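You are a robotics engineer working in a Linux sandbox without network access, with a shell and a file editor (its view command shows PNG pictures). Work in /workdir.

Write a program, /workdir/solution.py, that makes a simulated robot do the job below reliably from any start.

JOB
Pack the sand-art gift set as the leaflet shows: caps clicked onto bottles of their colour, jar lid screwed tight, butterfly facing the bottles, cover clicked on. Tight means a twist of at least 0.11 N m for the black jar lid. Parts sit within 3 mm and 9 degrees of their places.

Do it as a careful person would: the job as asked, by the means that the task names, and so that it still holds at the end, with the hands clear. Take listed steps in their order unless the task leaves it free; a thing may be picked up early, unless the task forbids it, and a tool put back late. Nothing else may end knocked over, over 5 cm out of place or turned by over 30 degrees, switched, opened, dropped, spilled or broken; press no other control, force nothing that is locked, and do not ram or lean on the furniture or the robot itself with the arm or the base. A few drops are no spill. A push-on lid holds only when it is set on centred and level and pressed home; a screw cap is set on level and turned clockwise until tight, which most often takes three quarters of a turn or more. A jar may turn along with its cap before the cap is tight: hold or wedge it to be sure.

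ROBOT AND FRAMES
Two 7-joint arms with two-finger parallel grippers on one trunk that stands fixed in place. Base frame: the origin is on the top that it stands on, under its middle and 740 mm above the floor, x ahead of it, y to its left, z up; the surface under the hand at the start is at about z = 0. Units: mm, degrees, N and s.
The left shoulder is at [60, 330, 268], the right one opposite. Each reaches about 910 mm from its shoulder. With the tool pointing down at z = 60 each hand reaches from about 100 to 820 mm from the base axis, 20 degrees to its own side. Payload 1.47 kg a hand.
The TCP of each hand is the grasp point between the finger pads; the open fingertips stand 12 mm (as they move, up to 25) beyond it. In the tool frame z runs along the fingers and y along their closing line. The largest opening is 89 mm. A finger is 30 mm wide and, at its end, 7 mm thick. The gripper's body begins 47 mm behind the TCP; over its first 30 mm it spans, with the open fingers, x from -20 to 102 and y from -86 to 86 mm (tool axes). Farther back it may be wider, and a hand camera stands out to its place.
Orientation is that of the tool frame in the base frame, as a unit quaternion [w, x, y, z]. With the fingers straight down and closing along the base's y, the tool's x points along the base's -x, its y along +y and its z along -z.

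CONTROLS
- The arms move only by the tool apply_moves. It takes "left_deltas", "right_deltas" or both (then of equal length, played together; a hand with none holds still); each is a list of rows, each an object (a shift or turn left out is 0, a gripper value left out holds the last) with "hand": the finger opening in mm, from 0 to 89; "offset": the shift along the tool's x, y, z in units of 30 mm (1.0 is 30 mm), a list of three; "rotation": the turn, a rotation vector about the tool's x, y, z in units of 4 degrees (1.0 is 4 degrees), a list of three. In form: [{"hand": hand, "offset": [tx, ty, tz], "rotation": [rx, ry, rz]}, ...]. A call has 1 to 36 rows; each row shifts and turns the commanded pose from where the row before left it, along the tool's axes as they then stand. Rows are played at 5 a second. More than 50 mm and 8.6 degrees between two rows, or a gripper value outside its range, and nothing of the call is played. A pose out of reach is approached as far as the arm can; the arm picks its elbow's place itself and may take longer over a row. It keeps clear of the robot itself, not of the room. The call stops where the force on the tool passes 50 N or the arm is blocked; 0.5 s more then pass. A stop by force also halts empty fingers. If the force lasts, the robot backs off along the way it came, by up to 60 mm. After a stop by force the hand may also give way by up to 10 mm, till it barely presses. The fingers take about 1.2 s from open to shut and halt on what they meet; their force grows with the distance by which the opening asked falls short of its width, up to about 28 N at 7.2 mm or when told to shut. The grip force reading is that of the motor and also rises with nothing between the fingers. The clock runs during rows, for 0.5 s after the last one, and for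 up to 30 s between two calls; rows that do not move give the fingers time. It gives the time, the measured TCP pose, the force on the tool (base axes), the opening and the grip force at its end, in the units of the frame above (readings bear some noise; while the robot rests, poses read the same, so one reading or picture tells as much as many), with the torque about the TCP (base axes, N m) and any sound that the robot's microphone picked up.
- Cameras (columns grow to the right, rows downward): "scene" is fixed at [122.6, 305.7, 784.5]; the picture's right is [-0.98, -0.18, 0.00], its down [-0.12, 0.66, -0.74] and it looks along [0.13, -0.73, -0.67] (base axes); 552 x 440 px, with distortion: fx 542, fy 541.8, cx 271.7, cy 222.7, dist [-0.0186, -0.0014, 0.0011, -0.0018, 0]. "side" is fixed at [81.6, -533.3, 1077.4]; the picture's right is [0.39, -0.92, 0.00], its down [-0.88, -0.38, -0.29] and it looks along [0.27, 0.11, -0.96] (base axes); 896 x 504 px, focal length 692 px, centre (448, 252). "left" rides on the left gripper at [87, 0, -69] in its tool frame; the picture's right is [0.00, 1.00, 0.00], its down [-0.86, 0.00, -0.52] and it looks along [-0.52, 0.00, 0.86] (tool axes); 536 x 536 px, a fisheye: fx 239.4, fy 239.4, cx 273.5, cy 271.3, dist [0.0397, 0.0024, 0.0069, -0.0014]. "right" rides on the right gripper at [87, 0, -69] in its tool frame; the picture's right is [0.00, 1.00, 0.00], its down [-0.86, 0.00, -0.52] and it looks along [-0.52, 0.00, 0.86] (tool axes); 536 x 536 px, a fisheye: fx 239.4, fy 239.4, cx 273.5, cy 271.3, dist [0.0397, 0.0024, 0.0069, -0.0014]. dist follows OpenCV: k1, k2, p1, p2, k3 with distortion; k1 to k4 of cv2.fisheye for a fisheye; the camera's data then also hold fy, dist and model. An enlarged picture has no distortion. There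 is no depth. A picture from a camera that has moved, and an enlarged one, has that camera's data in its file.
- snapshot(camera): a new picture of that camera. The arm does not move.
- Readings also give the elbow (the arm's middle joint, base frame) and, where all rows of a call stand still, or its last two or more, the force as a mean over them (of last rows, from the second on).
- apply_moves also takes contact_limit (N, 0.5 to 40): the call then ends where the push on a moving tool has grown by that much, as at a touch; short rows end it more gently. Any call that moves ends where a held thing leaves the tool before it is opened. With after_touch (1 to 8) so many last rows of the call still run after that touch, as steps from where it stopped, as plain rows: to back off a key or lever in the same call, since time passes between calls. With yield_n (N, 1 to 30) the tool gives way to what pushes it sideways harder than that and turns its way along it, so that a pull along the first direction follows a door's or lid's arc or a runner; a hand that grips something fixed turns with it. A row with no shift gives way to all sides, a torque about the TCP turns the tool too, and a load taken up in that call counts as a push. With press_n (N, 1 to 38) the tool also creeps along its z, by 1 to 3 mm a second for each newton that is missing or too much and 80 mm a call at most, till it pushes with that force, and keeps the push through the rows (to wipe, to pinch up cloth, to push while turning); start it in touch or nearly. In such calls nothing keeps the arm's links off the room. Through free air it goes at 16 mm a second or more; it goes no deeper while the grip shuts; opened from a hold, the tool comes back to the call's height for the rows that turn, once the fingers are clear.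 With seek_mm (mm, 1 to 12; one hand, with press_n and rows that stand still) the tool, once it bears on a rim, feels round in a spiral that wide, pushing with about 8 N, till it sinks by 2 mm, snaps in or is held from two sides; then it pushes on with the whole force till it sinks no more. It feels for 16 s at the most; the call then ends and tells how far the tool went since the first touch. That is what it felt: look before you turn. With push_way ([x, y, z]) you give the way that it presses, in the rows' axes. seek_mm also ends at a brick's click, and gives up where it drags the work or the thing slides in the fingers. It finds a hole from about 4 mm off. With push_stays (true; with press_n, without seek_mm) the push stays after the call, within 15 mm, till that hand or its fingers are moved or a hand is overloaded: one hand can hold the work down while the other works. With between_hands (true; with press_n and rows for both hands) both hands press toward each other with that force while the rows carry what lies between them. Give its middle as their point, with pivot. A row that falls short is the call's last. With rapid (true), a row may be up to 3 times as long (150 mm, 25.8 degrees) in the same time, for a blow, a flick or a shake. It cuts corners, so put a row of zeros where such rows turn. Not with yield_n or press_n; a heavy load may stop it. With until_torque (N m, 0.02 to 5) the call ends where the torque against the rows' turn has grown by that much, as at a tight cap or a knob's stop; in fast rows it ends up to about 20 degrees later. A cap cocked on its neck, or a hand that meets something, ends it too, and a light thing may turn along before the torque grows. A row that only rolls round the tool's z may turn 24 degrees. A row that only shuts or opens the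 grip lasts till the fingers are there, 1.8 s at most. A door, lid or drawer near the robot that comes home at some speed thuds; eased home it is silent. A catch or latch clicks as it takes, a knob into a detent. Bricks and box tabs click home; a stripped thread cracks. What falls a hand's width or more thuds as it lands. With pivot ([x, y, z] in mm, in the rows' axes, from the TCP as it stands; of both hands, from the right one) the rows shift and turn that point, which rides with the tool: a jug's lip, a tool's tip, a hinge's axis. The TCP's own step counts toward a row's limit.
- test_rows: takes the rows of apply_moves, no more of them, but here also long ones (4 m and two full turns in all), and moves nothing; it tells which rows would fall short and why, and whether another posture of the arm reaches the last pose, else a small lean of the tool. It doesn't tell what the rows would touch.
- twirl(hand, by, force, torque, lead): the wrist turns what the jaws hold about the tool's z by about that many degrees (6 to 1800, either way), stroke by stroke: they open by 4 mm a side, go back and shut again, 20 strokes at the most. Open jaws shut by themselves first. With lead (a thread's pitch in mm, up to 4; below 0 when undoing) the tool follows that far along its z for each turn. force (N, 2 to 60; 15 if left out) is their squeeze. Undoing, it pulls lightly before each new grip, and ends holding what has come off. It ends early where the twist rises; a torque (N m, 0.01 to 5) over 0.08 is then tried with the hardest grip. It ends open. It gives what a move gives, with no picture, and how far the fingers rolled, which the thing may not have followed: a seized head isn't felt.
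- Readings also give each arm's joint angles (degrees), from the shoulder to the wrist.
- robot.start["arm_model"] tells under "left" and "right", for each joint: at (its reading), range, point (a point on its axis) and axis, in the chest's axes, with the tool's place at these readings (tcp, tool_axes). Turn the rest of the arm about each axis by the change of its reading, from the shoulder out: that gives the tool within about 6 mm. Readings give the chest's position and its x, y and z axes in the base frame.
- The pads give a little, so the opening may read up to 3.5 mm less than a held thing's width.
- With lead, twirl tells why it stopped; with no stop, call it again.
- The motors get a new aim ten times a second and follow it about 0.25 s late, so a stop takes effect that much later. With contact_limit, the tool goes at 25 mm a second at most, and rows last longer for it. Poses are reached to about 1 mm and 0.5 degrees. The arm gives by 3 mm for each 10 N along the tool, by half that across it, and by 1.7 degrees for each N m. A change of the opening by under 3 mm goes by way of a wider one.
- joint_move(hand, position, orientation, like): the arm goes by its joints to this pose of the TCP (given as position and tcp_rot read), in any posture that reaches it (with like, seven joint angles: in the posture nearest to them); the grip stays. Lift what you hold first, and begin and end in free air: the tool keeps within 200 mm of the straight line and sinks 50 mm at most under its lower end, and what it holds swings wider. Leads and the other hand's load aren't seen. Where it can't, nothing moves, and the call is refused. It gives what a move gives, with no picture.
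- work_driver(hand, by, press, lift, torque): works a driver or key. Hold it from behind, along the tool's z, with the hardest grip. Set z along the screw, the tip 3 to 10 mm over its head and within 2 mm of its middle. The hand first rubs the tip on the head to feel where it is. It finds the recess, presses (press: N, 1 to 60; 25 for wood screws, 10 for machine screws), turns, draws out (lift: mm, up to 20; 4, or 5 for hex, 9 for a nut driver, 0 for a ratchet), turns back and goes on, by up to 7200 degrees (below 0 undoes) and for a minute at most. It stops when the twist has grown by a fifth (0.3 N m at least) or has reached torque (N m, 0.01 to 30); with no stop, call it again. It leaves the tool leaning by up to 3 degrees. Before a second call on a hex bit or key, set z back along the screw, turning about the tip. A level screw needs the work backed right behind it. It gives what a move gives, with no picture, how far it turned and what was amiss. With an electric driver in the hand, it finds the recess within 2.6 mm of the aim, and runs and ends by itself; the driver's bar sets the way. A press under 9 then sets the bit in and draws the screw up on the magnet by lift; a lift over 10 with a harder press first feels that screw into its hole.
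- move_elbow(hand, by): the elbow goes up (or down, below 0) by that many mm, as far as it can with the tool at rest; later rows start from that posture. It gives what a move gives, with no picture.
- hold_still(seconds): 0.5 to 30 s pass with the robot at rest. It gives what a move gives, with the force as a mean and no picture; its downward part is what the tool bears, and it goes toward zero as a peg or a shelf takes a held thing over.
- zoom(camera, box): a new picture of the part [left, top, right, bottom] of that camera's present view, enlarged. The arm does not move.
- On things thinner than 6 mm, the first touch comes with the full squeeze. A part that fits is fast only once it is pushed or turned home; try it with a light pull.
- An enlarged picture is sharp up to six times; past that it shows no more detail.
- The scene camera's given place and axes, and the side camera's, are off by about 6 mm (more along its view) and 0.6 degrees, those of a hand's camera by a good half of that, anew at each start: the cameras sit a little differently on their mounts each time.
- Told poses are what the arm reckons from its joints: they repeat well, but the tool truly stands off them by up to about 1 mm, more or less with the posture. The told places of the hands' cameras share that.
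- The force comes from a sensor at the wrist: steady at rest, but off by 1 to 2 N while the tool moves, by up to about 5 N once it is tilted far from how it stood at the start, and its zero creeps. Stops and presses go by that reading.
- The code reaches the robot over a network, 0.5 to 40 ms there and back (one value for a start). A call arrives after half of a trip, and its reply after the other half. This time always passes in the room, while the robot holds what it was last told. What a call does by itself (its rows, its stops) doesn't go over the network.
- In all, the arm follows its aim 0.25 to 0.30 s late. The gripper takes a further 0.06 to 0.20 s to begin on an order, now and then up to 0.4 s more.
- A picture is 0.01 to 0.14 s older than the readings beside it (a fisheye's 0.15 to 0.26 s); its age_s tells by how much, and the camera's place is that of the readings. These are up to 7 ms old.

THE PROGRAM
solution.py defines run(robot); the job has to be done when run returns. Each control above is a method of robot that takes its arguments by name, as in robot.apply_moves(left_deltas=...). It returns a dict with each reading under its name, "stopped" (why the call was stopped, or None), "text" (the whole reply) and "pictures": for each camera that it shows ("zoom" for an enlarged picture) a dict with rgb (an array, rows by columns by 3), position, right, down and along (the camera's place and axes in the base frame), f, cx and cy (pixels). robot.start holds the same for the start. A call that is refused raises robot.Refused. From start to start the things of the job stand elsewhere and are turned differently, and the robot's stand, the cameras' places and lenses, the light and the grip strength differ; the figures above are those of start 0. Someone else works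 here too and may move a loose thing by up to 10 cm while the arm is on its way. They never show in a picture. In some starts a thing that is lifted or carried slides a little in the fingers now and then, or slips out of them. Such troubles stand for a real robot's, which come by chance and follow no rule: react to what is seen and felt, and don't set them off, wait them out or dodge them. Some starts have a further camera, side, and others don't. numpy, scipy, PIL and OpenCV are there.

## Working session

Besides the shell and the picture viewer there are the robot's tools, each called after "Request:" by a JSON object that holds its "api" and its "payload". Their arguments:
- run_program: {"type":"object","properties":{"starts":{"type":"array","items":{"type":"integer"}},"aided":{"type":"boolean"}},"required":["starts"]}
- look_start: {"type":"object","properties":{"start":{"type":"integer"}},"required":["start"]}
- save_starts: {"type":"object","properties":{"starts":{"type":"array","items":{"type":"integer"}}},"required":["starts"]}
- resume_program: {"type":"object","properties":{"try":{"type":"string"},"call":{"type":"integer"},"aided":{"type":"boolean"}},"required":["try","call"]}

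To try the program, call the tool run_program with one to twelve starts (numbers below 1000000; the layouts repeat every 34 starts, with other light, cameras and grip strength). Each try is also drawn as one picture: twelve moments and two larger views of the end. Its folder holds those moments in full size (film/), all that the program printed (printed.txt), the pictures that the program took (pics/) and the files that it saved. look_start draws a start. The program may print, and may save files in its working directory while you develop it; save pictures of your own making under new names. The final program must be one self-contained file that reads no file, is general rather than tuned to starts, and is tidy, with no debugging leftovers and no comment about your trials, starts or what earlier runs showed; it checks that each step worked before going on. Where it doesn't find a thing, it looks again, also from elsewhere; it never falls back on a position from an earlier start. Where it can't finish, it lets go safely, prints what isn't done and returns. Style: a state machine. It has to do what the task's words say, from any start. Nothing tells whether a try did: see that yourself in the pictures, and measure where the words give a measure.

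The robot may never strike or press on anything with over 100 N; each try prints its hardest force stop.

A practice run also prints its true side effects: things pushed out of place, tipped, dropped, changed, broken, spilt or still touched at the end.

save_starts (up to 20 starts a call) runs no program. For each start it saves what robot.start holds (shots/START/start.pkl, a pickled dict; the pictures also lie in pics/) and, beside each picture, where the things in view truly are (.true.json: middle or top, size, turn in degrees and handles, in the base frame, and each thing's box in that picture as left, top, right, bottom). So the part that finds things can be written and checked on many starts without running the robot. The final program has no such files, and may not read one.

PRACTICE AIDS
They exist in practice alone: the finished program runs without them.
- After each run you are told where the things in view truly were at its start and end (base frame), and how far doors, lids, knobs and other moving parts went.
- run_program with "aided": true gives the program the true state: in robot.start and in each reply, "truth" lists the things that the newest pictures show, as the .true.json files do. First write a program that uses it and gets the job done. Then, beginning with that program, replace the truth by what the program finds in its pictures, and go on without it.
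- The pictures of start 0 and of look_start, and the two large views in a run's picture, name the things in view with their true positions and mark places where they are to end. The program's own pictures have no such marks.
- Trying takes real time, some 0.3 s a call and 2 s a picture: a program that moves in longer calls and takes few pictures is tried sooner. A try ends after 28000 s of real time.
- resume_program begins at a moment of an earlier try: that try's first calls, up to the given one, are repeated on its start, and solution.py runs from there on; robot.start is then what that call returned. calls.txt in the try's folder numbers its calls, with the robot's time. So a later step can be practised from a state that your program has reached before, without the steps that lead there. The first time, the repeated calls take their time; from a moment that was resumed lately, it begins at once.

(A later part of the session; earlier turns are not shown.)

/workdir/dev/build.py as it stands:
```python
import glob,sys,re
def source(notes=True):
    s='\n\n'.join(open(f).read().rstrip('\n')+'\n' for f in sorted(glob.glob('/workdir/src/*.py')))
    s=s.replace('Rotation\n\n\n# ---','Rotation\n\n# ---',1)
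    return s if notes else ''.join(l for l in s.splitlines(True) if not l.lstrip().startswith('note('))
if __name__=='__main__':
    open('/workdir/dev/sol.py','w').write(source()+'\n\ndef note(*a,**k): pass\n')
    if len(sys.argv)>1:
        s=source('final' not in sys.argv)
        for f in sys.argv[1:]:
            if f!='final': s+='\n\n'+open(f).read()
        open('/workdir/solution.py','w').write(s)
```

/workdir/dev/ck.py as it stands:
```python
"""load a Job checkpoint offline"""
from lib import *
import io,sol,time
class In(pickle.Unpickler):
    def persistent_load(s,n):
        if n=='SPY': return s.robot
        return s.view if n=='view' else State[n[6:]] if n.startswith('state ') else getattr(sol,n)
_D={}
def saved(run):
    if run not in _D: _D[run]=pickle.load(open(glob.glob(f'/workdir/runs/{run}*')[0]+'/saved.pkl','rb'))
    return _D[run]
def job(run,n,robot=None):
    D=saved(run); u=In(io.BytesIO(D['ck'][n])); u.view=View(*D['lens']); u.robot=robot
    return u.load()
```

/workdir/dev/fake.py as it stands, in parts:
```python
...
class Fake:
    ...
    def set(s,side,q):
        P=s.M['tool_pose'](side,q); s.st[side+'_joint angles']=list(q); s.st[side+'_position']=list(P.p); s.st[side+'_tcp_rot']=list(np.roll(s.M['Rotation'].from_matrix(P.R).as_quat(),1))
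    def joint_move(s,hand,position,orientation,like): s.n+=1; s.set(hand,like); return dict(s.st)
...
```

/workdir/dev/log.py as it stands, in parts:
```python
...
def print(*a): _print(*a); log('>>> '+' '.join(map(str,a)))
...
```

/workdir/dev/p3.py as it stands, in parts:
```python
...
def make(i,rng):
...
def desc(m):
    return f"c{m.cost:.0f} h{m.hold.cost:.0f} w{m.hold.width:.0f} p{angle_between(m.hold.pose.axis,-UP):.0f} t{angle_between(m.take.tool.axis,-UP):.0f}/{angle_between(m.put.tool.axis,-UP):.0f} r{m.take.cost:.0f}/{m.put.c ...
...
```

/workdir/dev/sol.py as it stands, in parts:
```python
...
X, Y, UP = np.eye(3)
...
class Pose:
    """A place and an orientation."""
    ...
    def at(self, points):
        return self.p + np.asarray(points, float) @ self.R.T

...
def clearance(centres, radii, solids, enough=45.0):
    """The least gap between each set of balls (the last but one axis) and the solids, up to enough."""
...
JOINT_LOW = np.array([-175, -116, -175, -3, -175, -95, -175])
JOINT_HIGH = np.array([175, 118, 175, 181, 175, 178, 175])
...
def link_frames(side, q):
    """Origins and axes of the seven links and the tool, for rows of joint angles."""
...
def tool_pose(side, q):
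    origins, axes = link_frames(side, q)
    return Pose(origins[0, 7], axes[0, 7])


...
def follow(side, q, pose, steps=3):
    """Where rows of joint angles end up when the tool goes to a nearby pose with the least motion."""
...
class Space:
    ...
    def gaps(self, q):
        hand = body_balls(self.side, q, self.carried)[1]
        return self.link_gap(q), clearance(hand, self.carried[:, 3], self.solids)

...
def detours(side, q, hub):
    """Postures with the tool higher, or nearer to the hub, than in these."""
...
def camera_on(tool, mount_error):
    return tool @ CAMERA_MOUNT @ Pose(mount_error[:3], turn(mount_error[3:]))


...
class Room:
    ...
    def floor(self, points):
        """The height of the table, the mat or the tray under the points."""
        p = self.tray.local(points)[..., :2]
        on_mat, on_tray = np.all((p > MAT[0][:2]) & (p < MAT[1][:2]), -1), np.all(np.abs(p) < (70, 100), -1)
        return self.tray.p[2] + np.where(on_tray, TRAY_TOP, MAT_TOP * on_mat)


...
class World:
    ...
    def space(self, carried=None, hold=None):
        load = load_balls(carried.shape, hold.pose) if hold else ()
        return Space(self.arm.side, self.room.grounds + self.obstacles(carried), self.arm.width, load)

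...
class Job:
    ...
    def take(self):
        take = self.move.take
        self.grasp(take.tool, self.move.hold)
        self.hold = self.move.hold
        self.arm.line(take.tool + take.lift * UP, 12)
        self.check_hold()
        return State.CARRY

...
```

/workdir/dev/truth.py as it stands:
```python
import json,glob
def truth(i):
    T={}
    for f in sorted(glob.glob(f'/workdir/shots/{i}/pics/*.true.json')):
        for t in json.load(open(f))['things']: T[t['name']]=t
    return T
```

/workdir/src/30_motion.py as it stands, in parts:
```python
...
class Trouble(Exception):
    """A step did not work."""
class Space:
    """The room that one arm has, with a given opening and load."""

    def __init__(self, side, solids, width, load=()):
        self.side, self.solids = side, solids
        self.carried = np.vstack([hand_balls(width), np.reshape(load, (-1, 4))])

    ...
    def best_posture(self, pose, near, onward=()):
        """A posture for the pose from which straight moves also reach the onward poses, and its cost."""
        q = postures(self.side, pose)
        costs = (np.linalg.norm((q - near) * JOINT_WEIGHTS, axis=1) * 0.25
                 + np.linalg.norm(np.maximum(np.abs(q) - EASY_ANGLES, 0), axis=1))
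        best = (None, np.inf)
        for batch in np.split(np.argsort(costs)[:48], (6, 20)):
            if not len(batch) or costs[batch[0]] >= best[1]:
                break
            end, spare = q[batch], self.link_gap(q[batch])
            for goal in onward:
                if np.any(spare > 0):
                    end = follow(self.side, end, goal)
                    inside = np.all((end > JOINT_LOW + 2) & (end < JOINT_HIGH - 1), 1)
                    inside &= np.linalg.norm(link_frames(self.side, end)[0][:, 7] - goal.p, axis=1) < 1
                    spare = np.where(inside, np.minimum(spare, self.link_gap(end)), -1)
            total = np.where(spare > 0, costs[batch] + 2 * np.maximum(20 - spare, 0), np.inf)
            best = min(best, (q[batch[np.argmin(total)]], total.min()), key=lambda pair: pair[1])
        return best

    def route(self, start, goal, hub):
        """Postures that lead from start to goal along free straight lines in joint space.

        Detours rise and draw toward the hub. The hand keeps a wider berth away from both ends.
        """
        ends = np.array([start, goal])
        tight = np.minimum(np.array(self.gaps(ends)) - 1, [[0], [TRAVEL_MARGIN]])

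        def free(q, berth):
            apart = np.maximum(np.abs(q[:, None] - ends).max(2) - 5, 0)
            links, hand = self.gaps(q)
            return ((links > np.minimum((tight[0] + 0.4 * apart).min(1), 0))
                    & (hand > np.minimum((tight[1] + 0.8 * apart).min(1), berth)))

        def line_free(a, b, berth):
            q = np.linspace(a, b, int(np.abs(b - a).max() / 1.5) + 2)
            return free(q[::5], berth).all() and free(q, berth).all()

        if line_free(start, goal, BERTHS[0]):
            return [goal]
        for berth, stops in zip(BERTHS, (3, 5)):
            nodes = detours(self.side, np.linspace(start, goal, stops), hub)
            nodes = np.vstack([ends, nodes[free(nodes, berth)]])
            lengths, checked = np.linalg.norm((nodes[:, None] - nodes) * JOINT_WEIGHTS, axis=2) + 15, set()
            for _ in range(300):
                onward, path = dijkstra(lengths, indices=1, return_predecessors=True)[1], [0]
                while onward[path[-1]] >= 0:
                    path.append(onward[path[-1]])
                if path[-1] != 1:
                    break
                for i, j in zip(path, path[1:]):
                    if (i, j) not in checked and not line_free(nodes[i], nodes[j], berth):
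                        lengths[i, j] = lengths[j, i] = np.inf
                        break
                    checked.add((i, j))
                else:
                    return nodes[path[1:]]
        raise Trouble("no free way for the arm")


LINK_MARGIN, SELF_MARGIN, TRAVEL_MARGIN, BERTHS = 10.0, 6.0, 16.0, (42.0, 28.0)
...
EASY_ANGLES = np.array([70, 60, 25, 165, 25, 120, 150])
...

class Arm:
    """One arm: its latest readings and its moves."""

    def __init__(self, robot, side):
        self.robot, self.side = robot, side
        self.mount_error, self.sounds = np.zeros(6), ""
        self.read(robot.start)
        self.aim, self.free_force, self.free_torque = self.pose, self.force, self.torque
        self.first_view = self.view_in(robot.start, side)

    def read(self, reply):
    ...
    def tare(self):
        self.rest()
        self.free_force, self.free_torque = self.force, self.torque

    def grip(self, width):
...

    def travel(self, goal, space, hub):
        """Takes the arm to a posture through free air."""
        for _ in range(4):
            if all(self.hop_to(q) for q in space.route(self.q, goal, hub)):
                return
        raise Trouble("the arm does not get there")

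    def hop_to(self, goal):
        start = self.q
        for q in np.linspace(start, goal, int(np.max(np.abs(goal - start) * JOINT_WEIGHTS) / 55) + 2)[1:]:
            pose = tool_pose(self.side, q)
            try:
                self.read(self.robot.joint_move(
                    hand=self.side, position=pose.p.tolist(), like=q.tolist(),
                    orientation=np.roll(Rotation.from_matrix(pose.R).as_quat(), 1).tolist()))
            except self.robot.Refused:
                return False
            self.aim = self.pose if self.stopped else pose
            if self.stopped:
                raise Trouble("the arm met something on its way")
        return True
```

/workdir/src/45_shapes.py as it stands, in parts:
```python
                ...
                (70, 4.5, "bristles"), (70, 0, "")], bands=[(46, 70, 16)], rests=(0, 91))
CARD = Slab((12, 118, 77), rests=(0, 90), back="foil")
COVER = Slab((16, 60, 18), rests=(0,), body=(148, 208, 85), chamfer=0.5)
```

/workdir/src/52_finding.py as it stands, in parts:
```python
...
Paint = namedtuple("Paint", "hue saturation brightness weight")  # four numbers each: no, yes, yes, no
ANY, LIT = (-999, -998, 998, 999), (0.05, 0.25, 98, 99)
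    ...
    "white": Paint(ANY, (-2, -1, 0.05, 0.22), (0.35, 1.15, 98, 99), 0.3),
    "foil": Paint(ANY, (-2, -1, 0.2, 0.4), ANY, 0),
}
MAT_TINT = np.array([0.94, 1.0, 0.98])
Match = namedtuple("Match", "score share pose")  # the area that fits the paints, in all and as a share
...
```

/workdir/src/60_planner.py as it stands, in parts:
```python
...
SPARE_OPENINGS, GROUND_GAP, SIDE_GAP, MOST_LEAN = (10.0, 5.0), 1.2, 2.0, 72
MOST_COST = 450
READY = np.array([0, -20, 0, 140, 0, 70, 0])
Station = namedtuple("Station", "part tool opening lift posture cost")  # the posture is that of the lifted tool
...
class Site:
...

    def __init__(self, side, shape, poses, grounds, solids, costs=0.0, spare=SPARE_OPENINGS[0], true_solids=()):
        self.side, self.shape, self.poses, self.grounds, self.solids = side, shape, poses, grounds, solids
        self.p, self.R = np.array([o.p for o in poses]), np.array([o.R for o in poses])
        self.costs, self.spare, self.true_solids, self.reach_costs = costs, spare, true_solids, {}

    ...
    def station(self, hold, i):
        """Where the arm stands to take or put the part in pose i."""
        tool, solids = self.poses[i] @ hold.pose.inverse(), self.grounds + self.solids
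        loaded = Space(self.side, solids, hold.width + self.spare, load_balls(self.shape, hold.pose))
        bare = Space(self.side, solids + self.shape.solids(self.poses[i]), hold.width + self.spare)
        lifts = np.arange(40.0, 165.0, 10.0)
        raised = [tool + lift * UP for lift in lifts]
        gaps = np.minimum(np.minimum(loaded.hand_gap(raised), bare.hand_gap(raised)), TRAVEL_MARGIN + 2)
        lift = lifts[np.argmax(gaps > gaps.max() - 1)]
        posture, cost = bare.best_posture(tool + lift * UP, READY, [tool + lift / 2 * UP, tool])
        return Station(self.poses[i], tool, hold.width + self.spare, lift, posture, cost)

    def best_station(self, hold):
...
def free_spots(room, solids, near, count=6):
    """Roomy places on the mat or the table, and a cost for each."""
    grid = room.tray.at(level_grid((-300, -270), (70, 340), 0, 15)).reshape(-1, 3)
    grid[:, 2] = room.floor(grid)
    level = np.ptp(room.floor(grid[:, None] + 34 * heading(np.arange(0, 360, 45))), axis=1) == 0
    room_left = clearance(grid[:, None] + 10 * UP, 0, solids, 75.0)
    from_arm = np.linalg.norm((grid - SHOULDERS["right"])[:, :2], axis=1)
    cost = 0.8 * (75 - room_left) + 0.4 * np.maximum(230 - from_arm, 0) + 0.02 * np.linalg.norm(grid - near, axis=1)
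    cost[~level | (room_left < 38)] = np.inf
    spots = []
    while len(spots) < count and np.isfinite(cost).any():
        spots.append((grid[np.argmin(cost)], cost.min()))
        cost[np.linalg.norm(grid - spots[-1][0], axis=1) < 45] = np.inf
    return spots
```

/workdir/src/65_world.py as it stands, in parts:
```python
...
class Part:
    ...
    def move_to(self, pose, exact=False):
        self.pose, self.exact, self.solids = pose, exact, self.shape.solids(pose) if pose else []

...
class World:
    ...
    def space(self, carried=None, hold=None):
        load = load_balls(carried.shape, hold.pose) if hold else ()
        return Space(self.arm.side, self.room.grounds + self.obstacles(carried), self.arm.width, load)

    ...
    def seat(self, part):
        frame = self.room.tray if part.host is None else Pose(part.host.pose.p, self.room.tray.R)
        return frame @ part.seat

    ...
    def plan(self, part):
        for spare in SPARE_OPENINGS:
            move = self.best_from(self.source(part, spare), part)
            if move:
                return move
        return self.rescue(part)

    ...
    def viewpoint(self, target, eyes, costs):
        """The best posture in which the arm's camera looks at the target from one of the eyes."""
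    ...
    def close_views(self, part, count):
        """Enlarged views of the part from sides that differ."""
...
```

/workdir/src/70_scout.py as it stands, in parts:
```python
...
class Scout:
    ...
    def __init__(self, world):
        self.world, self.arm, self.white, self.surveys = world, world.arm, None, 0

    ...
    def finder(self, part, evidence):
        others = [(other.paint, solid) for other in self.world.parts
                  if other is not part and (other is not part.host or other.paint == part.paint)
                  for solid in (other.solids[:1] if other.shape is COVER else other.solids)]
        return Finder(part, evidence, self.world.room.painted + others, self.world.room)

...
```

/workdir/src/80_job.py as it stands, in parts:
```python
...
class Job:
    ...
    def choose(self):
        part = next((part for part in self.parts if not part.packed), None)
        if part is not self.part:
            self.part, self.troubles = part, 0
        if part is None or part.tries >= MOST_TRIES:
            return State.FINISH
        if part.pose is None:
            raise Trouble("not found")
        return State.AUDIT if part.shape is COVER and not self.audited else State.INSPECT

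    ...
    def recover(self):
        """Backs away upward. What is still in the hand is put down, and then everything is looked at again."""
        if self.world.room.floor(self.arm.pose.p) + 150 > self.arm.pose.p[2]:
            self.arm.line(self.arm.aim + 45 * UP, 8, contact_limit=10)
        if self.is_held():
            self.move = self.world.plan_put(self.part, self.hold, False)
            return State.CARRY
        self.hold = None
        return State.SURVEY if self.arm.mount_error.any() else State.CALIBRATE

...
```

View /workdir/view/a.png

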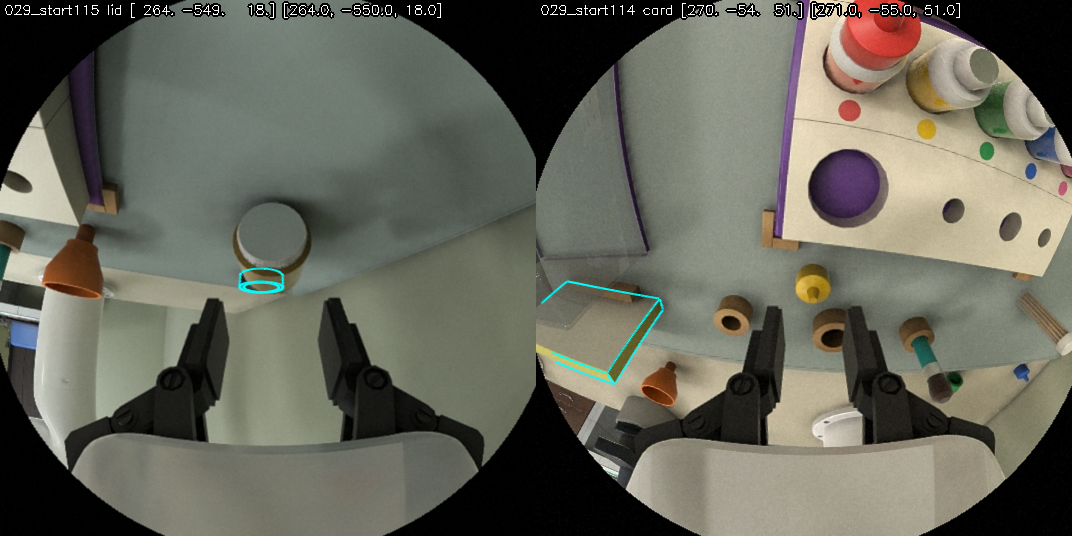

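```bash
cd /workdir/dev && cat > q5.py <<'EOF'
from ck import *
J=job('029_start112',70); W=J.world; sp=W.space(J.part,J.hold); a=J.arm.q; b=J.move.put.posture; hub=W.room.tray.at((-80,20,260))
print(sp.gaps(np.array([a,b])))
for e in (a,b):
    n=detours('right',e[None],hub); 
    for q in n:
        Q=np.linspace(e,q,12); l,h=sp.gaps(Q); print(np.abs(q-e).max().round(),tool_pose('right',q).p.round(),l.round(),h.round())
t=time.time(); sp.gaps(np.linspace(a,b,100)); print(time.time()-t)
EOF
python3 q5.py
```

```text
(array([15.64, 15.85]), array([ 4.61, 31.49]))
0.0 [ 557. -500.   69.] [16. 16. 16. 16. 16. 16. 16. 16. 16. 16. 16. 16.] [5. 5. 5. 5. 5. 5. 5. 5. 5. 5. 5. 5.]
5.0 [ 557. -500.  109.] [16. 15. 15. 15. 15. 14. 14. 14. 14. 13. 13. 13.] [5. 5. 5. 5. 5. 5. 5. 5. 5. 5. 5. 5.]
12.0 [ 557. -500.  159.] [16. 15. 15. 14. 14. 13. 13. 12. 12. 11. 10.  9.] [5. 5. 5. 6. 6. 6. 6. 6. 6. 5. 5. 5.]
23.0 [ 557. -500.  229.] [16. 15. 15. 15. 14. 13. 13. 12. 11.  9.  8.  6.] [5. 6. 7. 8. 8. 9. 9. 8. 8. 7. 6. 5.]
15.0 [ 512. -438.  107.] [16. 20. 24. 28. 32. 35. 35. 35. 35. 35. 35. 35.] [ 5. 10. 16. 22. 22. 19. 18. 20. 23. 24. 26. 28.]
21.0 [ 512. -438.  147.] [16. 20. 24. 28. 31. 35. 35. 35. 35. 35. 35. 35.] [ 5. 11. 17. 24. 29. 35. 40. 40. 40. 43. 45. 45.]
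26.0 [ 512. -438.  197.] [16. 20. 25. 29. 32. 35. 35. 35. 35. 35. 35. 35.] [ 5. 12. 20. 27. 33. 39. 42. 45. 45. 45. 45. 45.]
31.0 [ 512. -438.  267.] [16. 21. 26. 31. 35. 35. 35. 35. 35. 35. 35. 35.] [ 5. 15. 24. 32. 38. 40. 45. 45. 45. 45. 45. 45.]
40.0 [ 446. -346.  165.] [16. 27. 35. 35. 35. 35. 35. 35. 35. 35. 35. 35.] [ 5. 22. 21. 25. 23. 33. 45. 45. 45. 45. 45. 45.]
44.0 [ 446. -346.  205.] [16. 28. 35. 35. 35. 35. 35. 35. 35. 35. 35. 30.] [ 5. 24. 25. 22. 25. 39. 45. 45. 45. 45. 45. 45.]
47.0 [ 446. -346.  255.] [16. 29. 35. 35. 35. 35. 35. 35. 35. 35. 35. 24.] [ 5. 27. 22. 17. 28. 45. 45. 45. 45. 45. 45. 45.]
48.0 [ 446. -346.  325.] [16. 31. 35. 35. 35. 35. 35. 35. 35. 35. 35. 23.] [ 5. 28. 19. 13. 30. 45. 45. 45. 45. 45. 45. 45.]
66.0 [ 336. -193.  260.] [16. 35. 35. 35. 35. 35. 35. 35. 35. 35. 21.  4.] [ 5.  8. -3. 18. 42. 45. 45. 45. 45. 45. 45. 45.]
65.0 [ 336. -193.  300.] [16. 35. 35. 35. 35. 35. 35. 35. 35. 35. 23.  6.] [ 5.  7. -3. 18. 44. 45. 45. 45. 45. 45. 45. 45.]
64.0 [ 336. -193.  350.] [16. 35. 35. 35. 35. 35. 35. 35. 35. 35. 29. 12.] [ 5.  6. -5. 17. 44. 45. 45. 45. 45. 45. 45. 45.]
62.0 [ 336. -193.  420.] [16. 35. 35. 35. 35. 35. 35. 35. 35. 35. 35. 28.] [ 5.  3. -8. 14. 42. 45. 45. 45. 45. 45. 45. 45.]
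0.0 [109. 127.  71.] [16. 16. 16. 16. 16. 16. 16. 16. 16. 16. 16. 16.] [31. 31. 31. 31. 31. 31. 31. 31. 31. 31. 31. 31.]
6.0 [109. 127. 111.] [16. 16. 16. 15. 15. 15. 15. 15. 15. 16. 16. 16.] [31. 28. 25. 21. 18. 14. 11.  8.  5.  2.  0. -2.]
14.0 [109. 127. 161.] [16. 15. 14. 14. 14. 13. 13. 14. 14. 14. 15. 16.] [31. 24. 16.  8.  1. -5. -8. -8. -7. -7. -6. -5.]
26.0 [109. 127. 231.] [16. 13. 11. 10.  9.  8.  8.  9. 10. 11. 13. 16.] [ 31.  17.   3. -10. -15. -16. -16. -15. -17. -23. -20. -17.]
15.0 [154.  63. 109.] [16. 21. 27. 33. 35. 35. 35. 35. 35. 35. 35. 35.] [31. 28. 22. 16. 11.  5. -1. -6. -4. -1.  3.  6.]
20.0 [154.  63. 149.] [16. 21. 26. 32. 35. 35. 35. 35. 35. 35. 35. 35.] [31. 25. 18. 14. 11.  6.  0. -4. -2.  1.  6. 11.]
25.0 [154.  63. 199.] [16. 20. 24. 30. 35. 35. 35. 35. 35. 35. 35. 35.] [31. 20. 10.  2.  0.  4.  6. 12. 20. 21. 26. 33.]
32.0 [154.  63. 269.] [16. 17. 20. 24. 30. 35. 35. 35. 35. 35. 35. 35.] [ 31.  14.  -3. -10.  -8.  -4.  -4.  -1.   6.  15.  23.  33.]
35.0 [222. -33. 166.] [16. 28. 35. 35. 35. 35. 35. 35. 35. 35. 35. 35.] [31. 21.  8.  8. 20. 32. 34. 38. 38. 40. 44. 45.]
38.0 [222. -33. 206.] [16. 27. 35. 35. 35. 35. 35. 35. 35. 35. 35. 35.] [31. 19. 11. 11. 24. 36. 45. 45. 45. 45. 45. 45.]
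41.0 [222. -33. 256.] [16. 25. 35. 35. 35. 35. 35. 35. 35. 35. 35. 35.] [31. 15.  4.  9. 24. 40. 45. 45. 45. 45. 45. 45.]
43.0 [222. -33. 326.] [16. 22. 32. 35. 35. 35. 35. 35. 35. 35. 35. 35.] [31.  9. -7.  1. 16. 28. 45. 45. 45. 45. 45. 45.]
60.0 [ 336. -193.  260.] [16. 35. 35. 35. 35. 35. 35. 35. 35. 35. 35. 21.] [31. 15. 20. 15. 33. 45. 45. 45. 45. 45. 45. 45.]
59.0 [ 336. -193.  300.] [16. 33. 35. 35. 35. 35. 35. 35. 35. 35. 32. 18.] [31. 11. 15. 24. 45. 45. 45. 45. 45. 45. 45. 45.]
59.0 [ 336. -193.  350.] [16. 30. 35. 35. 35. 35. 35. 35. 35. 35. 33. 18.] [31.  7.  9. 35. 45. 45. 45. 45. 45. 45. 45. 45.]
59.0 [ 336. -193.  420.] [16. 25. 35. 35. 35. 35. 35. 35. 35. 35. 35. 26.] [31.  1.  1. 35. 45. 45. 45. 45. 45. 45. 45. 45.]
0.027846097946166992
```

```bash
cd /workdir && python3 - <<'EOF'
import re
def sub(f,a,b,n=1):
    s=open(f).read(); assert s.count(a)>=1,(f,a); 
    if n==1: assert s.count(a)==1,(f,a,s.count(a))
    open(f,'w').write(s.replace(a,b))
f='src/30_motion.py'
s=open(f).read()
i=s.index('    def route(self'); j=s.index('class Arm:')
s=s[:i]+'''    def route(self, start, goal, hub):
        """Postures that lead from start to goal along free straight lines in joint space.

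        Detours rise and draw toward the hub. Away from both ends, the hand keeps a wide berth if it can.
        """
        ends = np.array([start, goal])
        tight = np.minimum(np.array(self.gaps(ends)) - 1, [[0], [TRAVEL_MARGIN]])

        def tolls(q):
            apart = np.maximum(np.abs(q[:, None] - ends).max(2) - 5, 0)
            links, hand = self.gaps(q)
            free = ((links > np.minimum((tight[0] + 0.3 * apart).min(1), 0))
                    & (hand > np.minimum((tight[1] + 0.3 * apart).min(1), TRAVEL_MARGIN)))
            wanted = np.minimum((tight[1] + 0.8 * apart).min(1), BERTH)
            return np.where(free, np.maximum(wanted - hand, 0), np.inf)

        def line_toll(a, b):
            q = np.linspace(a, b, int(np.abs(b - a).max() / 1.5) + 2)
            return tolls(q).sum() if np.isfinite(tolls(q[::5])).all() else np.inf

        if line_toll(start, goal) < 10:
            return [goal]
        for stops, scatter in ((3, 0), (8, 15), (16, 30)):
            seeds = np.linspace(start, goal, stops)
            seeds = np.vstack([ends, seeds + self.arm.dice.normal(0, scatter, seeds.shape) / JOINT_WEIGHTS])
            nodes = detours(self.side, seeds[2:] if scatter == 0 else seeds, hub)
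            path = cheapest_path(np.vstack([ends, nodes[tolls(nodes) < 12]]), line_toll)
            if path:
                return path
        raise Trouble("no free way for the arm")


LINK_MARGIN, SELF_MARGIN, TRAVEL_MARGIN, BERTH = 10.0, 6.0, 16.0, 42.0
JOINT_WEIGHTS = np.array([1, 1, 1, 1, 0.7, 0.7, 0.35])
GIVE = np.array([0.15, 0.15, 0.3])  # mm for each newton on the tool
EASY_LOW, EASY_HIGH = np.array([(-70, -60, -25, 0, -25, 35, -150), (70, 60, 25, 168, 25, 120, 150)])
STRAIN = np.array([1, 1, 1, 3, 1, 3, 1])  # what a degree outside the easy range costs


def joint_distance(a, b):
    return np.linalg.norm((a - b) * JOINT_WEIGHTS, axis=-1)


def detours(side, q, hub):
    """Postures with the tool higher, or nearer to the hub, than in these, and the wrist well bent."""
    pulls, lifts = np.array(list(product((0, 0.2, 0.5, 1), (0, 40, 90, 160))) * len(q)).T[..., None]
    least_bend, q = min(q[:2, 5].min() - 3, 20), np.repeat(q, len(lifts) // len(q), 0)
    origins, axes = link_frames(side, q)
    q = follow(side, q, Pose(origins[:, 7] + pulls * (hub - origins[:, 7]) + lifts * UP, axes[:, 7]), 6)
    return q[np.all((q > JOINT_LOW + 4) & (q < JOINT_HIGH - 2), 1) & (q[:, 5] > least_bend)]


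def cheapest_path(nodes, line_toll):
    """The nodes that lead from the first to the second. Only promising lines are asked for their toll."""
    def shortest(lengths):
        onward, path = dijkstra(lengths, indices=1, return_predecessors=True)[1], [0]
        while onward[path[-1]] >= 0:
            path.append(onward[path[-1]])
        return list(zip(path, path[1:]))

    lengths = joint_distance(nodes[:, None], nodes) + 15
    known = np.zeros(lengths.shape, bool)
    for _ in range(250):
        untried = [line for line in shortest(np.where(known, lengths, 1.2 * lengths)) if not known[line]]
        for i, j in untried:
            lengths[i, j] = lengths[j, i] = lengths[i, j] + line_toll(nodes[i], nodes[j])
            known[i, j] = known[j, i] = True
        if not untried:
            break
    return [nodes[j] for _, j in shortest(np.where(known, lengths, np.inf))]


'''+s[j:]
i=s.index('    def travel(self')
s=s[:i]+'''    def travel(self, goal, space, hub):
        """Takes the arm to a posture through free air."""
        for _ in range(4):
            if all(self.hop_to(q) for q in space.route(self.q, goal, hub)):
                return
        raise Trouble("the arm does not get there")

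    def hop_to(self, goal):
        """Goes straight in joint space, in shorter hops where long ones are refused. Tells whether it got there."""
        length = np.max(np.abs(goal - self.q) * JOINT_WEIGHTS)
        if length < 55:
            pose = tool_pose(self.side, goal)
            try:
                self.read(self.robot.joint_move(
                    hand=self.side, position=pose.p.tolist(), like=goal.tolist(),
                    orientation=np.roll(Rotation.from_matrix(pose.R).as_quat(), 1).tolist()))
            except self.robot.Refused:
                if length < 6:
                    return False
            else:
                self.aim = self.pose if self.stopped else pose
                if self.stopped:
                    raise Trouble("the arm met something on its way")
                return joint_distance(self.q, goal) < 40
        return all(self.hop_to(q) for q in np.linspace(self.q, goal, max(int(length / 45), 1) + 2)[1:])
'''
open(f,'w').write(s)
sub(f,'''    def __init__(self, side, solids, width, load=()):
        self.side, self.solids = side, solids
''','''    def __init__(self, arm, solids, width, load=()):
        self.arm, self.side, self.solids = arm, arm.side, solids
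''')
sub(f,'''        costs = (np.linalg.norm((q - near) * JOINT_WEIGHTS, axis=1) * 0.25
                 + np.linalg.norm(np.maximum(np.abs(q) - EASY_ANGLES, 0), axis=1))
''','''        costs = 0.25 * joint_distance(q, near) + np.linalg.norm((q - q.clip(EASY_LOW, EASY_HIGH)) * STRAIN, axis=1)
        costs += sum(3 * np.maximum(40 - joint_distance(q, other), 0) for other in self.arm.shunned)
''')
sub(f,'''        self.mount_error, self.sounds = np.zeros(6), ""
''','''        self.mount_error, self.sounds = np.zeros(6), ""
        self.shunned, self.dice = [], np.random.default_rng(0)
''')
sub(f,'''    """One arm: its latest readings and its moves."""''','''    """One arm: its latest readings, its moves, and the postures in which a step has just gone wrong."""''')
f='src/60_planner.py'
sub(f,'''    def __init__(self, side, shape, poses,''','''    def __init__(self, arm, shape, poses,''')
sub(f,'''self.side, self.shape, self.poses, self.grounds, self.solids = side, shape''','''self.arm, self.shape, self.poses, self.grounds, self.solids = arm, shape''')
sub(f,'Space(self.side,','Space(self.arm,',2)
sub(f,'''        lift = lifts[np.argmax(gaps > gaps.max() - 1)]
''','''        lift = lifts[np.argmax(gaps > gaps.max() - 1)]
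''')
sub(f,'''    cost = 0.8 * (75 - room_left) + 0.4 * np.maximum(230 - from_arm, 0) + 0.02 * np.linalg.norm(grid - near, axis=1)
''','''    headroom = clearance(grid[:, None] + np.outer((200, 300), UP), 0, solids, 170.0)
    cost = (0.8 * (75 - room_left) + 0.3 * (170 - headroom) + 0.4 * np.maximum(230 - from_arm, 0)
            + 0.04 * np.linalg.norm(grid - near, axis=1))
''')
sub('src/65_world.py','self.arm.side,','self.arm,',2)
f='src/52_finding.py'
sub(f,'''    "foil": Paint(ANY, (-2, -1, 0.2, 0.4), ANY, 0),
''','''    "foil": Paint(ANY, (-2, -1, 0.2, 0.4), ANY, 0),
    "plain": Paint(ANY, ANY, ANY, 0),
''')
sub('src/45_shapes.py','back="foil"','back="plain"')
sub('src/70_scout.py','''if other is not part and (other is not part.host or other.paint == part.paint)''','''if other is not part and (other is not part.host or other.paint == part.paint or not other.packed)''')
EOF
cat > dev/tools_sub.py <<'EOF'
def sub(f,a,b,n=1):
    f='/workdir/src/'+f if not f.startswith('/') else f
    s=open(f).read(); assert s.count(a)>=1,(f,a)
    if n==1: assert s.count(a)==1,(f,a,s.count(a))
    open(f,'w').write(s.replace(a,b))
def between(f,a,b,new):
    f='/workdir/src/'+f; s=open(f).read(); i=s.index(a); j=s.index(b,i) if b else len(s)
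    open(f,'w').write(s[:i]+new+s[j:])
EOF
cd dev; python3 - <<'EOF'
s=open('p3.py').read()
i=s.index("if __name__")
s=s[:i]+'''def put_arm(W,rb,q,width=None):
    rb.set('right',q)
    if width is not None: rb.st['right_gripper_width']=width
    W.arm.read(rb.st); W.arm.aim=W.arm.pose
STAT=[]
def go(W,rb,what,q,carried=None,hold=None):
    t=time.time(); sp=W.space(carried,hold)
    try: r=sp.route(W.arm.q,q,W.room.tray.at((-80,20,260)))
    except Trouble: print('   NO ROUTE',what,W.arm.q.round(),q.round()); put_arm(W,rb,q); return
    P=np.vstack([W.arm.q,*r]); L=joint_distance(P[1:],P[:-1]).sum(); t=time.time()-t
    Q=np.vstack([np.linspace(a,b,40) for a,b in zip(P,P[1:])]); far=np.minimum(np.abs(Q-P[0]).max(1),np.abs(Q-P[-1]).max(1))>30
    g=sp.gaps(Q[far])[1].min() if far.any() else 45
    if t>4 or L>330 or g<25 or Q[:,5].min()<15: print(f'   route {what}: t{t:.1f} len{L:.0f} hops{len(r)} berth{g:.0f} q6min{Q[:,5].min():.0f}')
    put_arm(W,rb,q)
if __name__=='__main__':
  for i in map(int,sys.argv[1:]):
    rng=np.random.default_rng(i); W,rb=make(i,rng); t00=time.time(); W.surveyed=True
    W.look_from=lambda target,eyes,costs: go(W,rb,'look '+p.name,W.viewpoint(target,eyes,costs))
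    W.arm.zoom=lambda *a: namedtuple('V','pose')(camera_on(W.arm.pose,np.zeros(6)))
    put_arm(W,rb,READY*1.+[0,0,0,-20,0,0,0],0)
    for p in W.parts:
        for k in range(5):
            if not p.pose: print(i,p.name,'unknown'); break
            try: W.close_views(p,2)
            except Trouble as e: print(i,p.name,e)
            t0=time.time(); rel=(p.middle-W.room.tray.p).round(); m=W.plan(p)
            if not m: print(i,p.name,rel,round(p.pose.tilt),'FAIL',round(time.time()-t0,1)); break
            if m.cost>130 or not m.seats or p.pose.tilt>3 or time.time()-t0>10: print(i,p.name,rel,round(p.pose.tilt),'direct' if m.seats else f'stage {m.put.part.tilt:.0f} {(m.put.part.p-W.room.tray.p).round()[:2]}',desc(m),f'o{m.take.opening-m.hold.width:.0f}',round(time.time()-t0,1),m.take.posture.round() if m.take.cost>80 else '',m.put.posture.round() if m.put.cost>80 else '')
            put_arm(W,rb,W.arm.q,m.take.opening); go(W,rb,'approach '+p.name,m.take.posture)
            put_arm(W,rb,W.arm.q,m.hold.width); go(W,rb,'carry '+p.name,m.put.posture,p,m.hold); put_arm(W,rb,W.arm.q,m.put.opening)
            if m.seats: break
            p.staged=True; p.move_to(m.put.part if m.put.part.tilt>45 else Pose([*m.put.part.p[:2],W.room.floor(m.put.part.p)]))
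        p.move_to(W.seat(p)); p.packed=True
    print(i,'time',round(time.time()-t00),flush=True)
'''
open('p3.py','w').write(s)
EOF
python3 build.py; (OMP_NUM_THREADS=1 python3 p3.py 0 3 4 10 > /tmp/a.txt 2>&1 &) ; OMP_NUM_THREADS=1 python3 p3.py 6 9 11 32 > /tmp/b.txt 2>&1; sleep 20; cat /tmp/a.txt /tmp/b.txt
```

```text
0 yellow bottle [ 153. -278.   14.] 90 stage 90 [-162. -240.] c89 h38 w28 p90 t15/0 r18/15 o10 1.7  
0 yellow bottle [-135. -240.   26.] 90 direct c117 h23 w28 p60 t30/60 r14/25 o10 0.6  
0 time 27
3 red bottle [-262.  -12.   14.] 90 direct c193 h28 w28 p40 t50/40 r90/18 o10 5.2 [113. -24.   8. 178. -43.  63. 154.] 
3 lid [-219.  -88.   13.] 25 stage 0 [ -90. -195.] c99 h28 w40 p40 t17/40 r30/8 o10 2.2  
3 time 25
4 yellow bottle [-259. -255.   14.] 90 direct c217 h18 w28 p20 t70/20 r123/9 o10 7.8 [ -52.  -19.  -99.  176.   28.   61. -162.] 
   NO ROUTE approach yellow bottle [   3.  -27.   10.  172.  -33.   65. -126.] [ -52.  -19.  -99.  176.   28.   61. -162.]
   NO ROUTE carry yellow bottle [ -52.  -19.  -99.  176.   28.   61. -162.] [  8.   5.   5. 128.  19.  59.  46.]
4 green bottle [-244.  -91.   14.] 90 stage 90 [  47. -203.] c82 h3 w28 p110 t20/20 r34/34 o10 13.0  
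4 green bottle [  60. -180.   26.] 90 direct c132 h29 w28 p50 t40/50 r20/26 o10 2.4  
4 red cap [ 115. -313.   17.] 26 stage 0 [  45. -180.] c106 h51 w6 p20 t23/20 r21/10 o10 0.7  
4 time 48
10 red bottle [ 141. -300.   14.] 90 stage 90 [-133. -188.] c132 h44 w53 p90 t8/0 r39/35 o5 3.3  
10 red bottle [-120. -165.   26.] 90 direct c125 h23 w28 p60 t30/60 r9/38 o10 0.6  
10 funnel [-232.   40.   14.] 68 stage 0 [-135. -165.] c111 h12 w40 p50 t31/50 r47/10 o10 19.7  
10 time 45
6 red bottle [-241. -220.   14.] 90 stage 90 [-103. -203.] c67 h1 w28 p110 t20/20 r30/16 o10 16.4  
6 red bottle [ -90. -180.   26.] 90 direct c126 h23 w28 p60 t30/60 r10/38 o10 0.6  
6 pink bottle [-248. -272.   14.] 90 direct c236 h53 w28 p20 t71/20 r117/9 o10 4.0 [ -47.  -27. -101.  174.   23.   58. -170.] 
   NO ROUTE approach pink bottle [  -7.  -36.    8.  175.  -34.   62. -122.] [ -47.  -27. -101.  174.   23.   58. -170.]
   NO ROUTE carry pink bottle [ -47.  -27. -101.  174.   23.   58. -170.] [-12.  -3.   6. 138.  23.  55.  54.]
6 time 48
9 red cap [-240. -278.   12.] 0 stage 0 [-120. -180.] c96 h22 w22 p30 t30/30 r32/6 o10 3.1  
9 pink cap [-228. -318.   12.] 0 stage 0 [-120. -180.] c343 h51 w6 p20 t20/20 r268/4 o10 1.0 [  2. -17.  -7. 169. 138. -34. 122.] 
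   route approach pink cap: t0.7 len209 hops3 berth43 q6min-34
   route carry pink cap: t1.5 len170 hops2 berth45 q6min-34
9 tube [-245.  236.    9.] 90 stage 90 [-104. -212.] c45 h7 w18 p90 t0/0 r54/10 o10 1.5  
9 tube [ -75. -195.   21.] 90 direct c136 h44 w18 p40 t50/40 r33/13 o10 4.1  
9 time 36
11 pink bottle [ 148. -315.   14.] 90 stage 90 [  17. -218.] c151 h49 w53 p90 t20/0 r45/25 o13 4.8  
11 pink bottle [  30. -195.   26.] 90 direct c125 h28 w28 p40 t50/40 r25/15 o10 0.8  
11 blue cap [-230. -327.   11.] 90 FAIL 3.9
11 lid [-215. -198.   14.] 27 stage 0 [-135. -180.] c103 h28 w40 p40 t16/40 r33/6 o10 2.3  
11 time 33
32 yellow bottle [ 129. -312.   14.] 90 FAIL 4.5
32 green cap [-247.   10.    9.] 127 stage 90 [  24. -191.] c75 h11 w22 p100 t30/10 r22/18 o10 3.6  
32 green cap [  30. -180.   23.] 90 stage 25 [ -55. -192.] c86 h8 w22 p80 t10/55 r10/29 o10 1.1  
32 time 34
```

```bash
cd /workdir/dev && python3 - <<'EOF'
from tools_sub import *
f='30_motion.py'
sub(f,'''        costs = 0.25 * joint_distance(q, near) + np.linalg.norm((q - q.clip(EASY_LOW, EASY_HIGH)) * STRAIN, axis=1)
        costs += sum(''','''        strain = np.linalg.norm((q - q.clip(EASY_LOW, EASY_HIGH)) * STRAIN, axis=1)
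        costs = 0.25 * joint_distance(q, near) + strain + 2 * np.clip(strain - 50, 0, 60)
        costs += sum(''')
sub(f,'''        self.aim, self.free_force, self.free_torque = self.pose, self.force, self.torque
''','''        self.aim, self.goal, self.free_force = self.pose, self.q, self.force
''')
sub(f,'''        self.free_force, self.free_torque = self.force, self.torque
''','''        self.free_force = self.force
''')
sub(f,'''        """Takes the arm to a posture through free air."""
''','''        """Takes the arm to a posture through free air."""
        self.goal = goal
''')
sub('60_planner.py','MOST_COST = 450','MOST_COST = 600')
f='80_job.py'
sub(f,'''looked at again."""
''','''looked at again."""
        self.arm.shunned.append(self.arm.goal)
''')
sub(f,'''            self.part, self.troubles = part, 0
''','''            self.part, self.troubles, self.arm.shunned = part, 0, []
''')
EOF
python3 build.py; export OMP_NUM_THREADS=1; (python3 p3.py 0 3 4 6 7 9 12 13 14 15 16 1 2 5 8 20 > /tmp/a.txt 2>&1 &) ; timeout 570 python3 p3.py 17 18 19 22 27 28 30 31 33 21 23 24 25 26 29 > /tmp/b.txt 2>&1; cat /tmp/a.txt /tmp/b.txt | grep -v time
```

```text
0 yellow bottle [ 153. -278.   14.] 90 stage 90 [-162. -240.] c89 h38 w28 p90 t15/0 r18/15 o10 1.7  
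0 yellow bottle [-135. -240.   26.] 90 direct c117 h23 w28 p60 t30/60 r14/25 o10 0.5  
3 red bottle [-262.  -12.   14.] 90 direct c199 h28 w28 p40 t50/40 r95/18 o10 5.4 [101. -26.  21. 179. -38.  60. 150.] 
   NO ROUTE carry red bottle [101. -26.  21. 179. -38.  60. 150.] [ -6.  21.  23. 115.  29.  69.  46.]
3 lid [-219.  -88.   13.] 25 stage 0 [ -90. -195.] c99 h28 w40 p40 t17/40 r30/8 o10 2.3  
4 yellow bottle [-259. -255.   14.] 90 stage 90 [  47. -203.] c75 h6 w28 p100 t10/10 r42/18 o10 16.7  
4 yellow bottle [  60. -180.   26.] 90 direct c136 h29 w28 p50 t40/50 r20/28 o10 2.4  
4 green bottle [-244.  -91.   14.] 90 stage 90 [  47. -203.] c82 h3 w28 p110 t20/20 r34/34 o10 13.4  
4 green bottle [  60. -180.   26.] 90 direct c132 h29 w28 p50 t40/50 r20/26 o10 2.5  
4 red cap [ 115. -313.   17.] 26 stage 0 [  45. -180.] c106 h51 w6 p20 t23/20 r21/10 o10 0.7  
6 red bottle [-241. -220.   14.] 90 stage 90 [-103. -203.] c67 h1 w28 p110 t20/20 r30/16 o10 17.6  
6 red bottle [ -90. -180.   26.] 90 direct c126 h23 w28 p60 t30/60 r10/38 o10 0.6  
6 pink bottle [-248. -272.   14.] 90 stage 90 [ -13. -203.] c129 h45 w28 p110 t25/20 r41/20 o10 4.6  
6 pink bottle [   0. -180.   26.] 90 direct c124 h28 w28 p40 t50/40 r25/15 o10 0.8  
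7 lid [-215. -220.   16.] 33 stage 0 [-165. -165.] c68 h20 w40 p20 t15/20 r19/10 o10 0.9  
9 red cap [-240. -278.   12.] 0 stage 0 [-120. -180.] c96 h22 w22 p30 t30/30 r32/6 o10 3.7  
9 pink cap [-228. -318.   12.] 0 stage 0 [-255.   30.] c382 h70 w6 p70 t70/70 r144/50 o10 1.1 [100.   4. -78. 170. -49.  72. 170.] 
9 tube [-245.  236.    9.] 90 stage 90 [-104. -212.] c45 h7 w18 p90 t0/0 r54/10 o10 1.6  
9 tube [ -75. -195.   21.] 90 direct c136 h44 w18 p40 t50/40 r33/13 o10 4.5  
12 pink bottle [-261. -310.   13.] 89 stage 90 [-116. -195.] c146 h46 w53 p90 t15/0 r76/11 o10 1.6  
12 pink bottle [ -90. -195.   26.] 90 direct c132 h28 w28 p40 t50/40 r29/14 o10 1.5  
12 green cap [-240. -111.   11.] 90 stage 90 [-178. -225.] c88 h40 w25 p90 t30/0 r16/17 o10 3.8  
12 green cap [-165. -225.   23.] 90 stage 25 [-162. -185.] c92 h17 w22 p40 t50/15 r27/10 o10 1.4  
13 jar [ 153. -276.   19.] 91 stage 90 [ -78. -206.] c62 h12 w38 p90 t15/0 r15/11 o10 1.7  
13 jar [ -60. -195.   31.] 90 stage 0 [ -60. -195.] c76 h2 w38 p50 t40/50 r12/19 o10 1.9  
14 green bottle [-242. -304.   26.] 0 direct c159 h40 w28 p40 t40/40 r53/13 o10 5.7  
14 blue bottle [-242. -248.   14.] 90 direct c225 h27 w28 p30 t60/30 r128/12 o10 3.5 [ -83.  -25.  -71.  176.   14.   63. -150.] 
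   NO ROUTE approach blue bottle [ -6. -34.  -6. 170. -31.  72. -98.] [ -83.  -25.  -71.  176.   14.   63. -150.]
   NO ROUTE carry blue bottle [ -83.  -25.  -71.  176.   14.   63. -150.] [ 15.  -4.  16. 141. -27.  63. -42.]
14 blue cap [-226.  -62.   12.] 0 stage 0 [ -60. -195.] c112 h38 w6 p40 t40/40 r20/8 o10 5.0  
15 green bottle [ 143. -252.   14.] 90 stage 90 [  47. -233.] c38 h4 w28 p90 t0/0 r15/13 o10 2.3  
15 green bottle [  60. -210.   26.] 90 direct c131 h29 w28 p50 t40/50 r27/18 o10 3.4  
15 yellow cap [-233.   64.   12.] 0 stage 0 [-165. -135.] c86 h42 w6 p20 t20/20 r22/7 o10 4.6  
15 blue cap [-223. -318.   12.] 0 stage 0 [-165. -135.] c242 h51 w6 p20 t20/20 r159/7 o10 0.8 [ -23.  -31.  -57.  169.  -73.   25. -118.] 
16 blue cap [-225. -167.   16.] 34 stage 25 [-147. -160.] c56 h4 w22 p60 t26/35 r15/8 o10 8.4  
1 pink cap [-239. -310.   12.] 0 direct c134 h24 w22 p20 t20/20 r64/8 o10 1.5  
17 red bottle [-253. -284.   14.] 90 stage 90 [ -43. -203.] c148 h51 w28 p110 t25/20 r43/19 o10 5.8  
17 red bottle [ -30. -180.   26.] 90 direct c124 h28 w28 p40 t50/40 r24/16 o10 0.6  
17 blue cap [ -63. -312.   25.] 0 direct c140 h24 w22 p20 t20/20 r83/9 o10 1.3 [ -78.  -19.   56.  161.   -7.   22. -106.] 
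17 funnel [-232.  286.   14.] 68 stage 0 [-135. -165.] c110 h5 w40 p70 t2/70 r20/49 o10 5.8  
18 funnel [-223.  -10.   14.] 67 direct c121 h5 w40 p10 t57/10 r71/8 o10 4.3  
19 funnel [-244.  246.   14.] 67 direct c166 h33 w40 p40 t36/40 r55/13 o10 3.0  
22 red bottle [-236.  -76.   14.] 90 stage 90 [-128. -178.] c81 h12 w28 p120 t30/30 r7/31 o10 13.6  
22 red bottle [-105. -165.   26.] 90 direct c123 h28 w28 p40 t50/40 r26/13 o10 0.6  
27 green cap [-246. -263.    9.] 128 stage 127 [  25. -204.] c97 h4 w22 p140 t12/13 r43/36 o10 9.2  
27 green cap [  30. -195.   21.] 127 stage 90 [  24. -206.] c53 h5 w22 p100 t27/10 r12/25 o10 1.3  
27 green cap [  30. -195.   23.] 90 stage 25 [ -10. -198.] c91 h17 w22 p40 t50/15 r26/8 o10 1.4  
28 yellow bottle [-253. -126.   14.] 90 stage 90 [  17. -188.] c86 h9 w28 p110 t20/20 r37/22 o10 19.7  
28 yellow bottle [  30. -165.   26.] 90 direct c129 h23 w28 p60 t30/60 r13/38 o10 0.8  
28 yellow cap [-229.  154.   11.] 90 stage 25 [-255.   95.] c148 h20 w22 p90 t15/65 r29/53 o10 1.3  
28 blue cap [-248.  -52.    9.] 127 stage 90 [  39. -191.] c100 h44 w22 p90 t46/0 r15/70 o10 7.2  
28 blue cap [  45. -180.   23.] 90 stage 25 [  50. -183.] c90 h17 w22 p40 t50/15 r25/10 o10 1.6  
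30 lid [-214. -244.   17.] 35 stage 30 [-117. -180.] c62 h9 w40 p60 t27/30 r20/5 o10 3.3  
   route carry yellow bottle: t0.1 len109 hops2 berth21 q6min29
31 funnel [-243.  158.   14.] 68 direct c180 h6 w40 p60 t28/60 r70/63 o10 14.0  
33 lid [-215. -216.   16.] 33 stage 0 [-105. -195.] c104 h28 w40 p40 t11/40 r42/9 o10 2.8  
24 lid [-270.   10.    6.] 0 stage 0 [ -60. -195.] c94 h27 w40 p30 t30/30 r25/9 o10 4.8  
29 lid [-243.  -82.    6.] 0 stage 0 [-135. -165.] c78 h27 w40 p30 t30/30 r16/6 o10 3.6  
```

```bash
cd /workdir/dev && python3 - <<'EOF'
from tools_sub import *
f='30_motion.py'
sub(f,'''        strain = np.linalg.norm((q - q.clip(EASY_LOW, EASY_HIGH)) * STRAIN, axis=1)
        costs = 0.25 * joint_distance(q, near) + strain + 2 * np.clip(strain - 50, 0, 60)
''','''        costs = 0.25 * joint_distance(q, near) + np.linalg.norm((q - q.clip(EASY_LOW, EASY_HIGH)) * STRAIN, axis=1)
''')
sub('60_planner.py','''        return Station(self.poses[i], tool, hold.width + self.spare, lift, posture, cost)
''','''        return Station(self.poses[i], tool, hold.width + self.spare, lift, posture, cost + 2 * np.clip(cost - 60, 0, 50))
''')
EOF
python3 build.py; export OMP_NUM_THREADS=1; (python3 p3.py 3 9 > /tmp/a.txt 2>&1 &) ; timeout 570 python3 p3.py 14 15 12 > /tmp/b.txt 2>&1; cat /tmp/a.txt /tmp/b.txt | grep -v time; cd ..; python3 dev/build.py dev/log.py
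```

```text
grep: (standard input): binary file matches
```

```bash
pkill -f p3.py; cat /tmp/a.txt /tmp/b.txt | grep -a -v time
```

```text
3 red bottle [-262.  -12.   14.] 90 stage 0 [ -75. -195.] c156 h41 w28 p40 t51/40 r51/9 o10 8.6  
3 lid [-219.  -88.   13.] 25 stage 0 [ -90. -195.] c99 h28 w40 p40 t17/40 r30/8 o10 2.6  
9 red cap [-240. -278.   12.] 0 stage 0 [-120. -180.] c96 h22 w22 p30 t30/30 r32/6 o10 3.3  
9 pink cap [-228. -318.   12.] 0 stage 0 [-255.   30.] c439 h70 w6 p70 t70/70 r202/50 o10 1.0 [100.   4. -78. 170. -49.  72. 170.] 
9 tube [-245.  236.    9.] 90 stage 90 [-104. -212.] c45 h7 w18 p90 t0/0 r54/10 o10 1.5  
9 tube [ -75. -195.   21.] 90 direct c136 h44 w18 p40 t50/40 r33/13 o10 4.3  
   route look green bottle: t2.4 len350 hops5 berth18 q6min58
14 green bottle [-242. -304.   26.] 0 direct c159 h40 w28 p40 t40/40 r53/13 o10 7.7  
14 blue bottle [-242. -248.   14.] 90 stage 90 [ -43. -203.] c77 h1 w28 p110 t20/20 r48/13 o10 5.6  
14 blue bottle [ -30. -180.   26.] 90 direct c127 h23 w28 p60 t30/60 r11/38 o10 0.6  
14 blue cap [-226.  -62.   12.] 0 stage 0 [ -60. -195.] c112 h38 w6 p40 t40/40 r20/8 o10 4.3  
15 green bottle [ 143. -252.   14.] 90 stage 90 [  47. -233.] c38 h4 w28 p90 t0/0 r15/13 o10 2.2  
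15 green bottle [  60. -210.   26.] 90 direct c131 h29 w28 p50 t40/50 r27/18 o10 3.2  
15 yellow cap [-233.   64.   12.] 0 stage 0 [-165. -135.] c86 h42 w6 p20 t20/20 r22/7 o10 4.2  
15 blue cap [-223. -318.   12.] 0 stage 0 [-165. -135.] c287 h51 w6 p20 t20/20 r204/7 o10 0.7 [ -63.  -21.  -10.  174.  -32.    8. -146.] 
   route approach blue cap: t0.2 len186 hops3 berth45 q6min8
   route carry blue cap: t0.1 len117 hops3 berth39 q6min8
12 pink bottle [-261. -310.   13.] 89 stage 90 [-116. -195.] c174 h46 w53 p90 t15/0 r104/11 o10 1.5 [ -37.  -28.  -45.  171.  -59.   25. -122.] 
12 pink bottle [ -90. -195.   26.] 90 direct c132 h28 w28 p40 t50/40 r29/14 o10 1.4  
12 green cap [-240. -111.   11.] 90 stage 90 [-178. -225.] c88 h40 w25 p90 t30/0 r16/17 o10 3.8  
12 green cap [-165. -225.   23.] 90 stage 25 [-162. -185.] c92 h17 w22 p40 t50/15 r27/10 o10 1.5  
```

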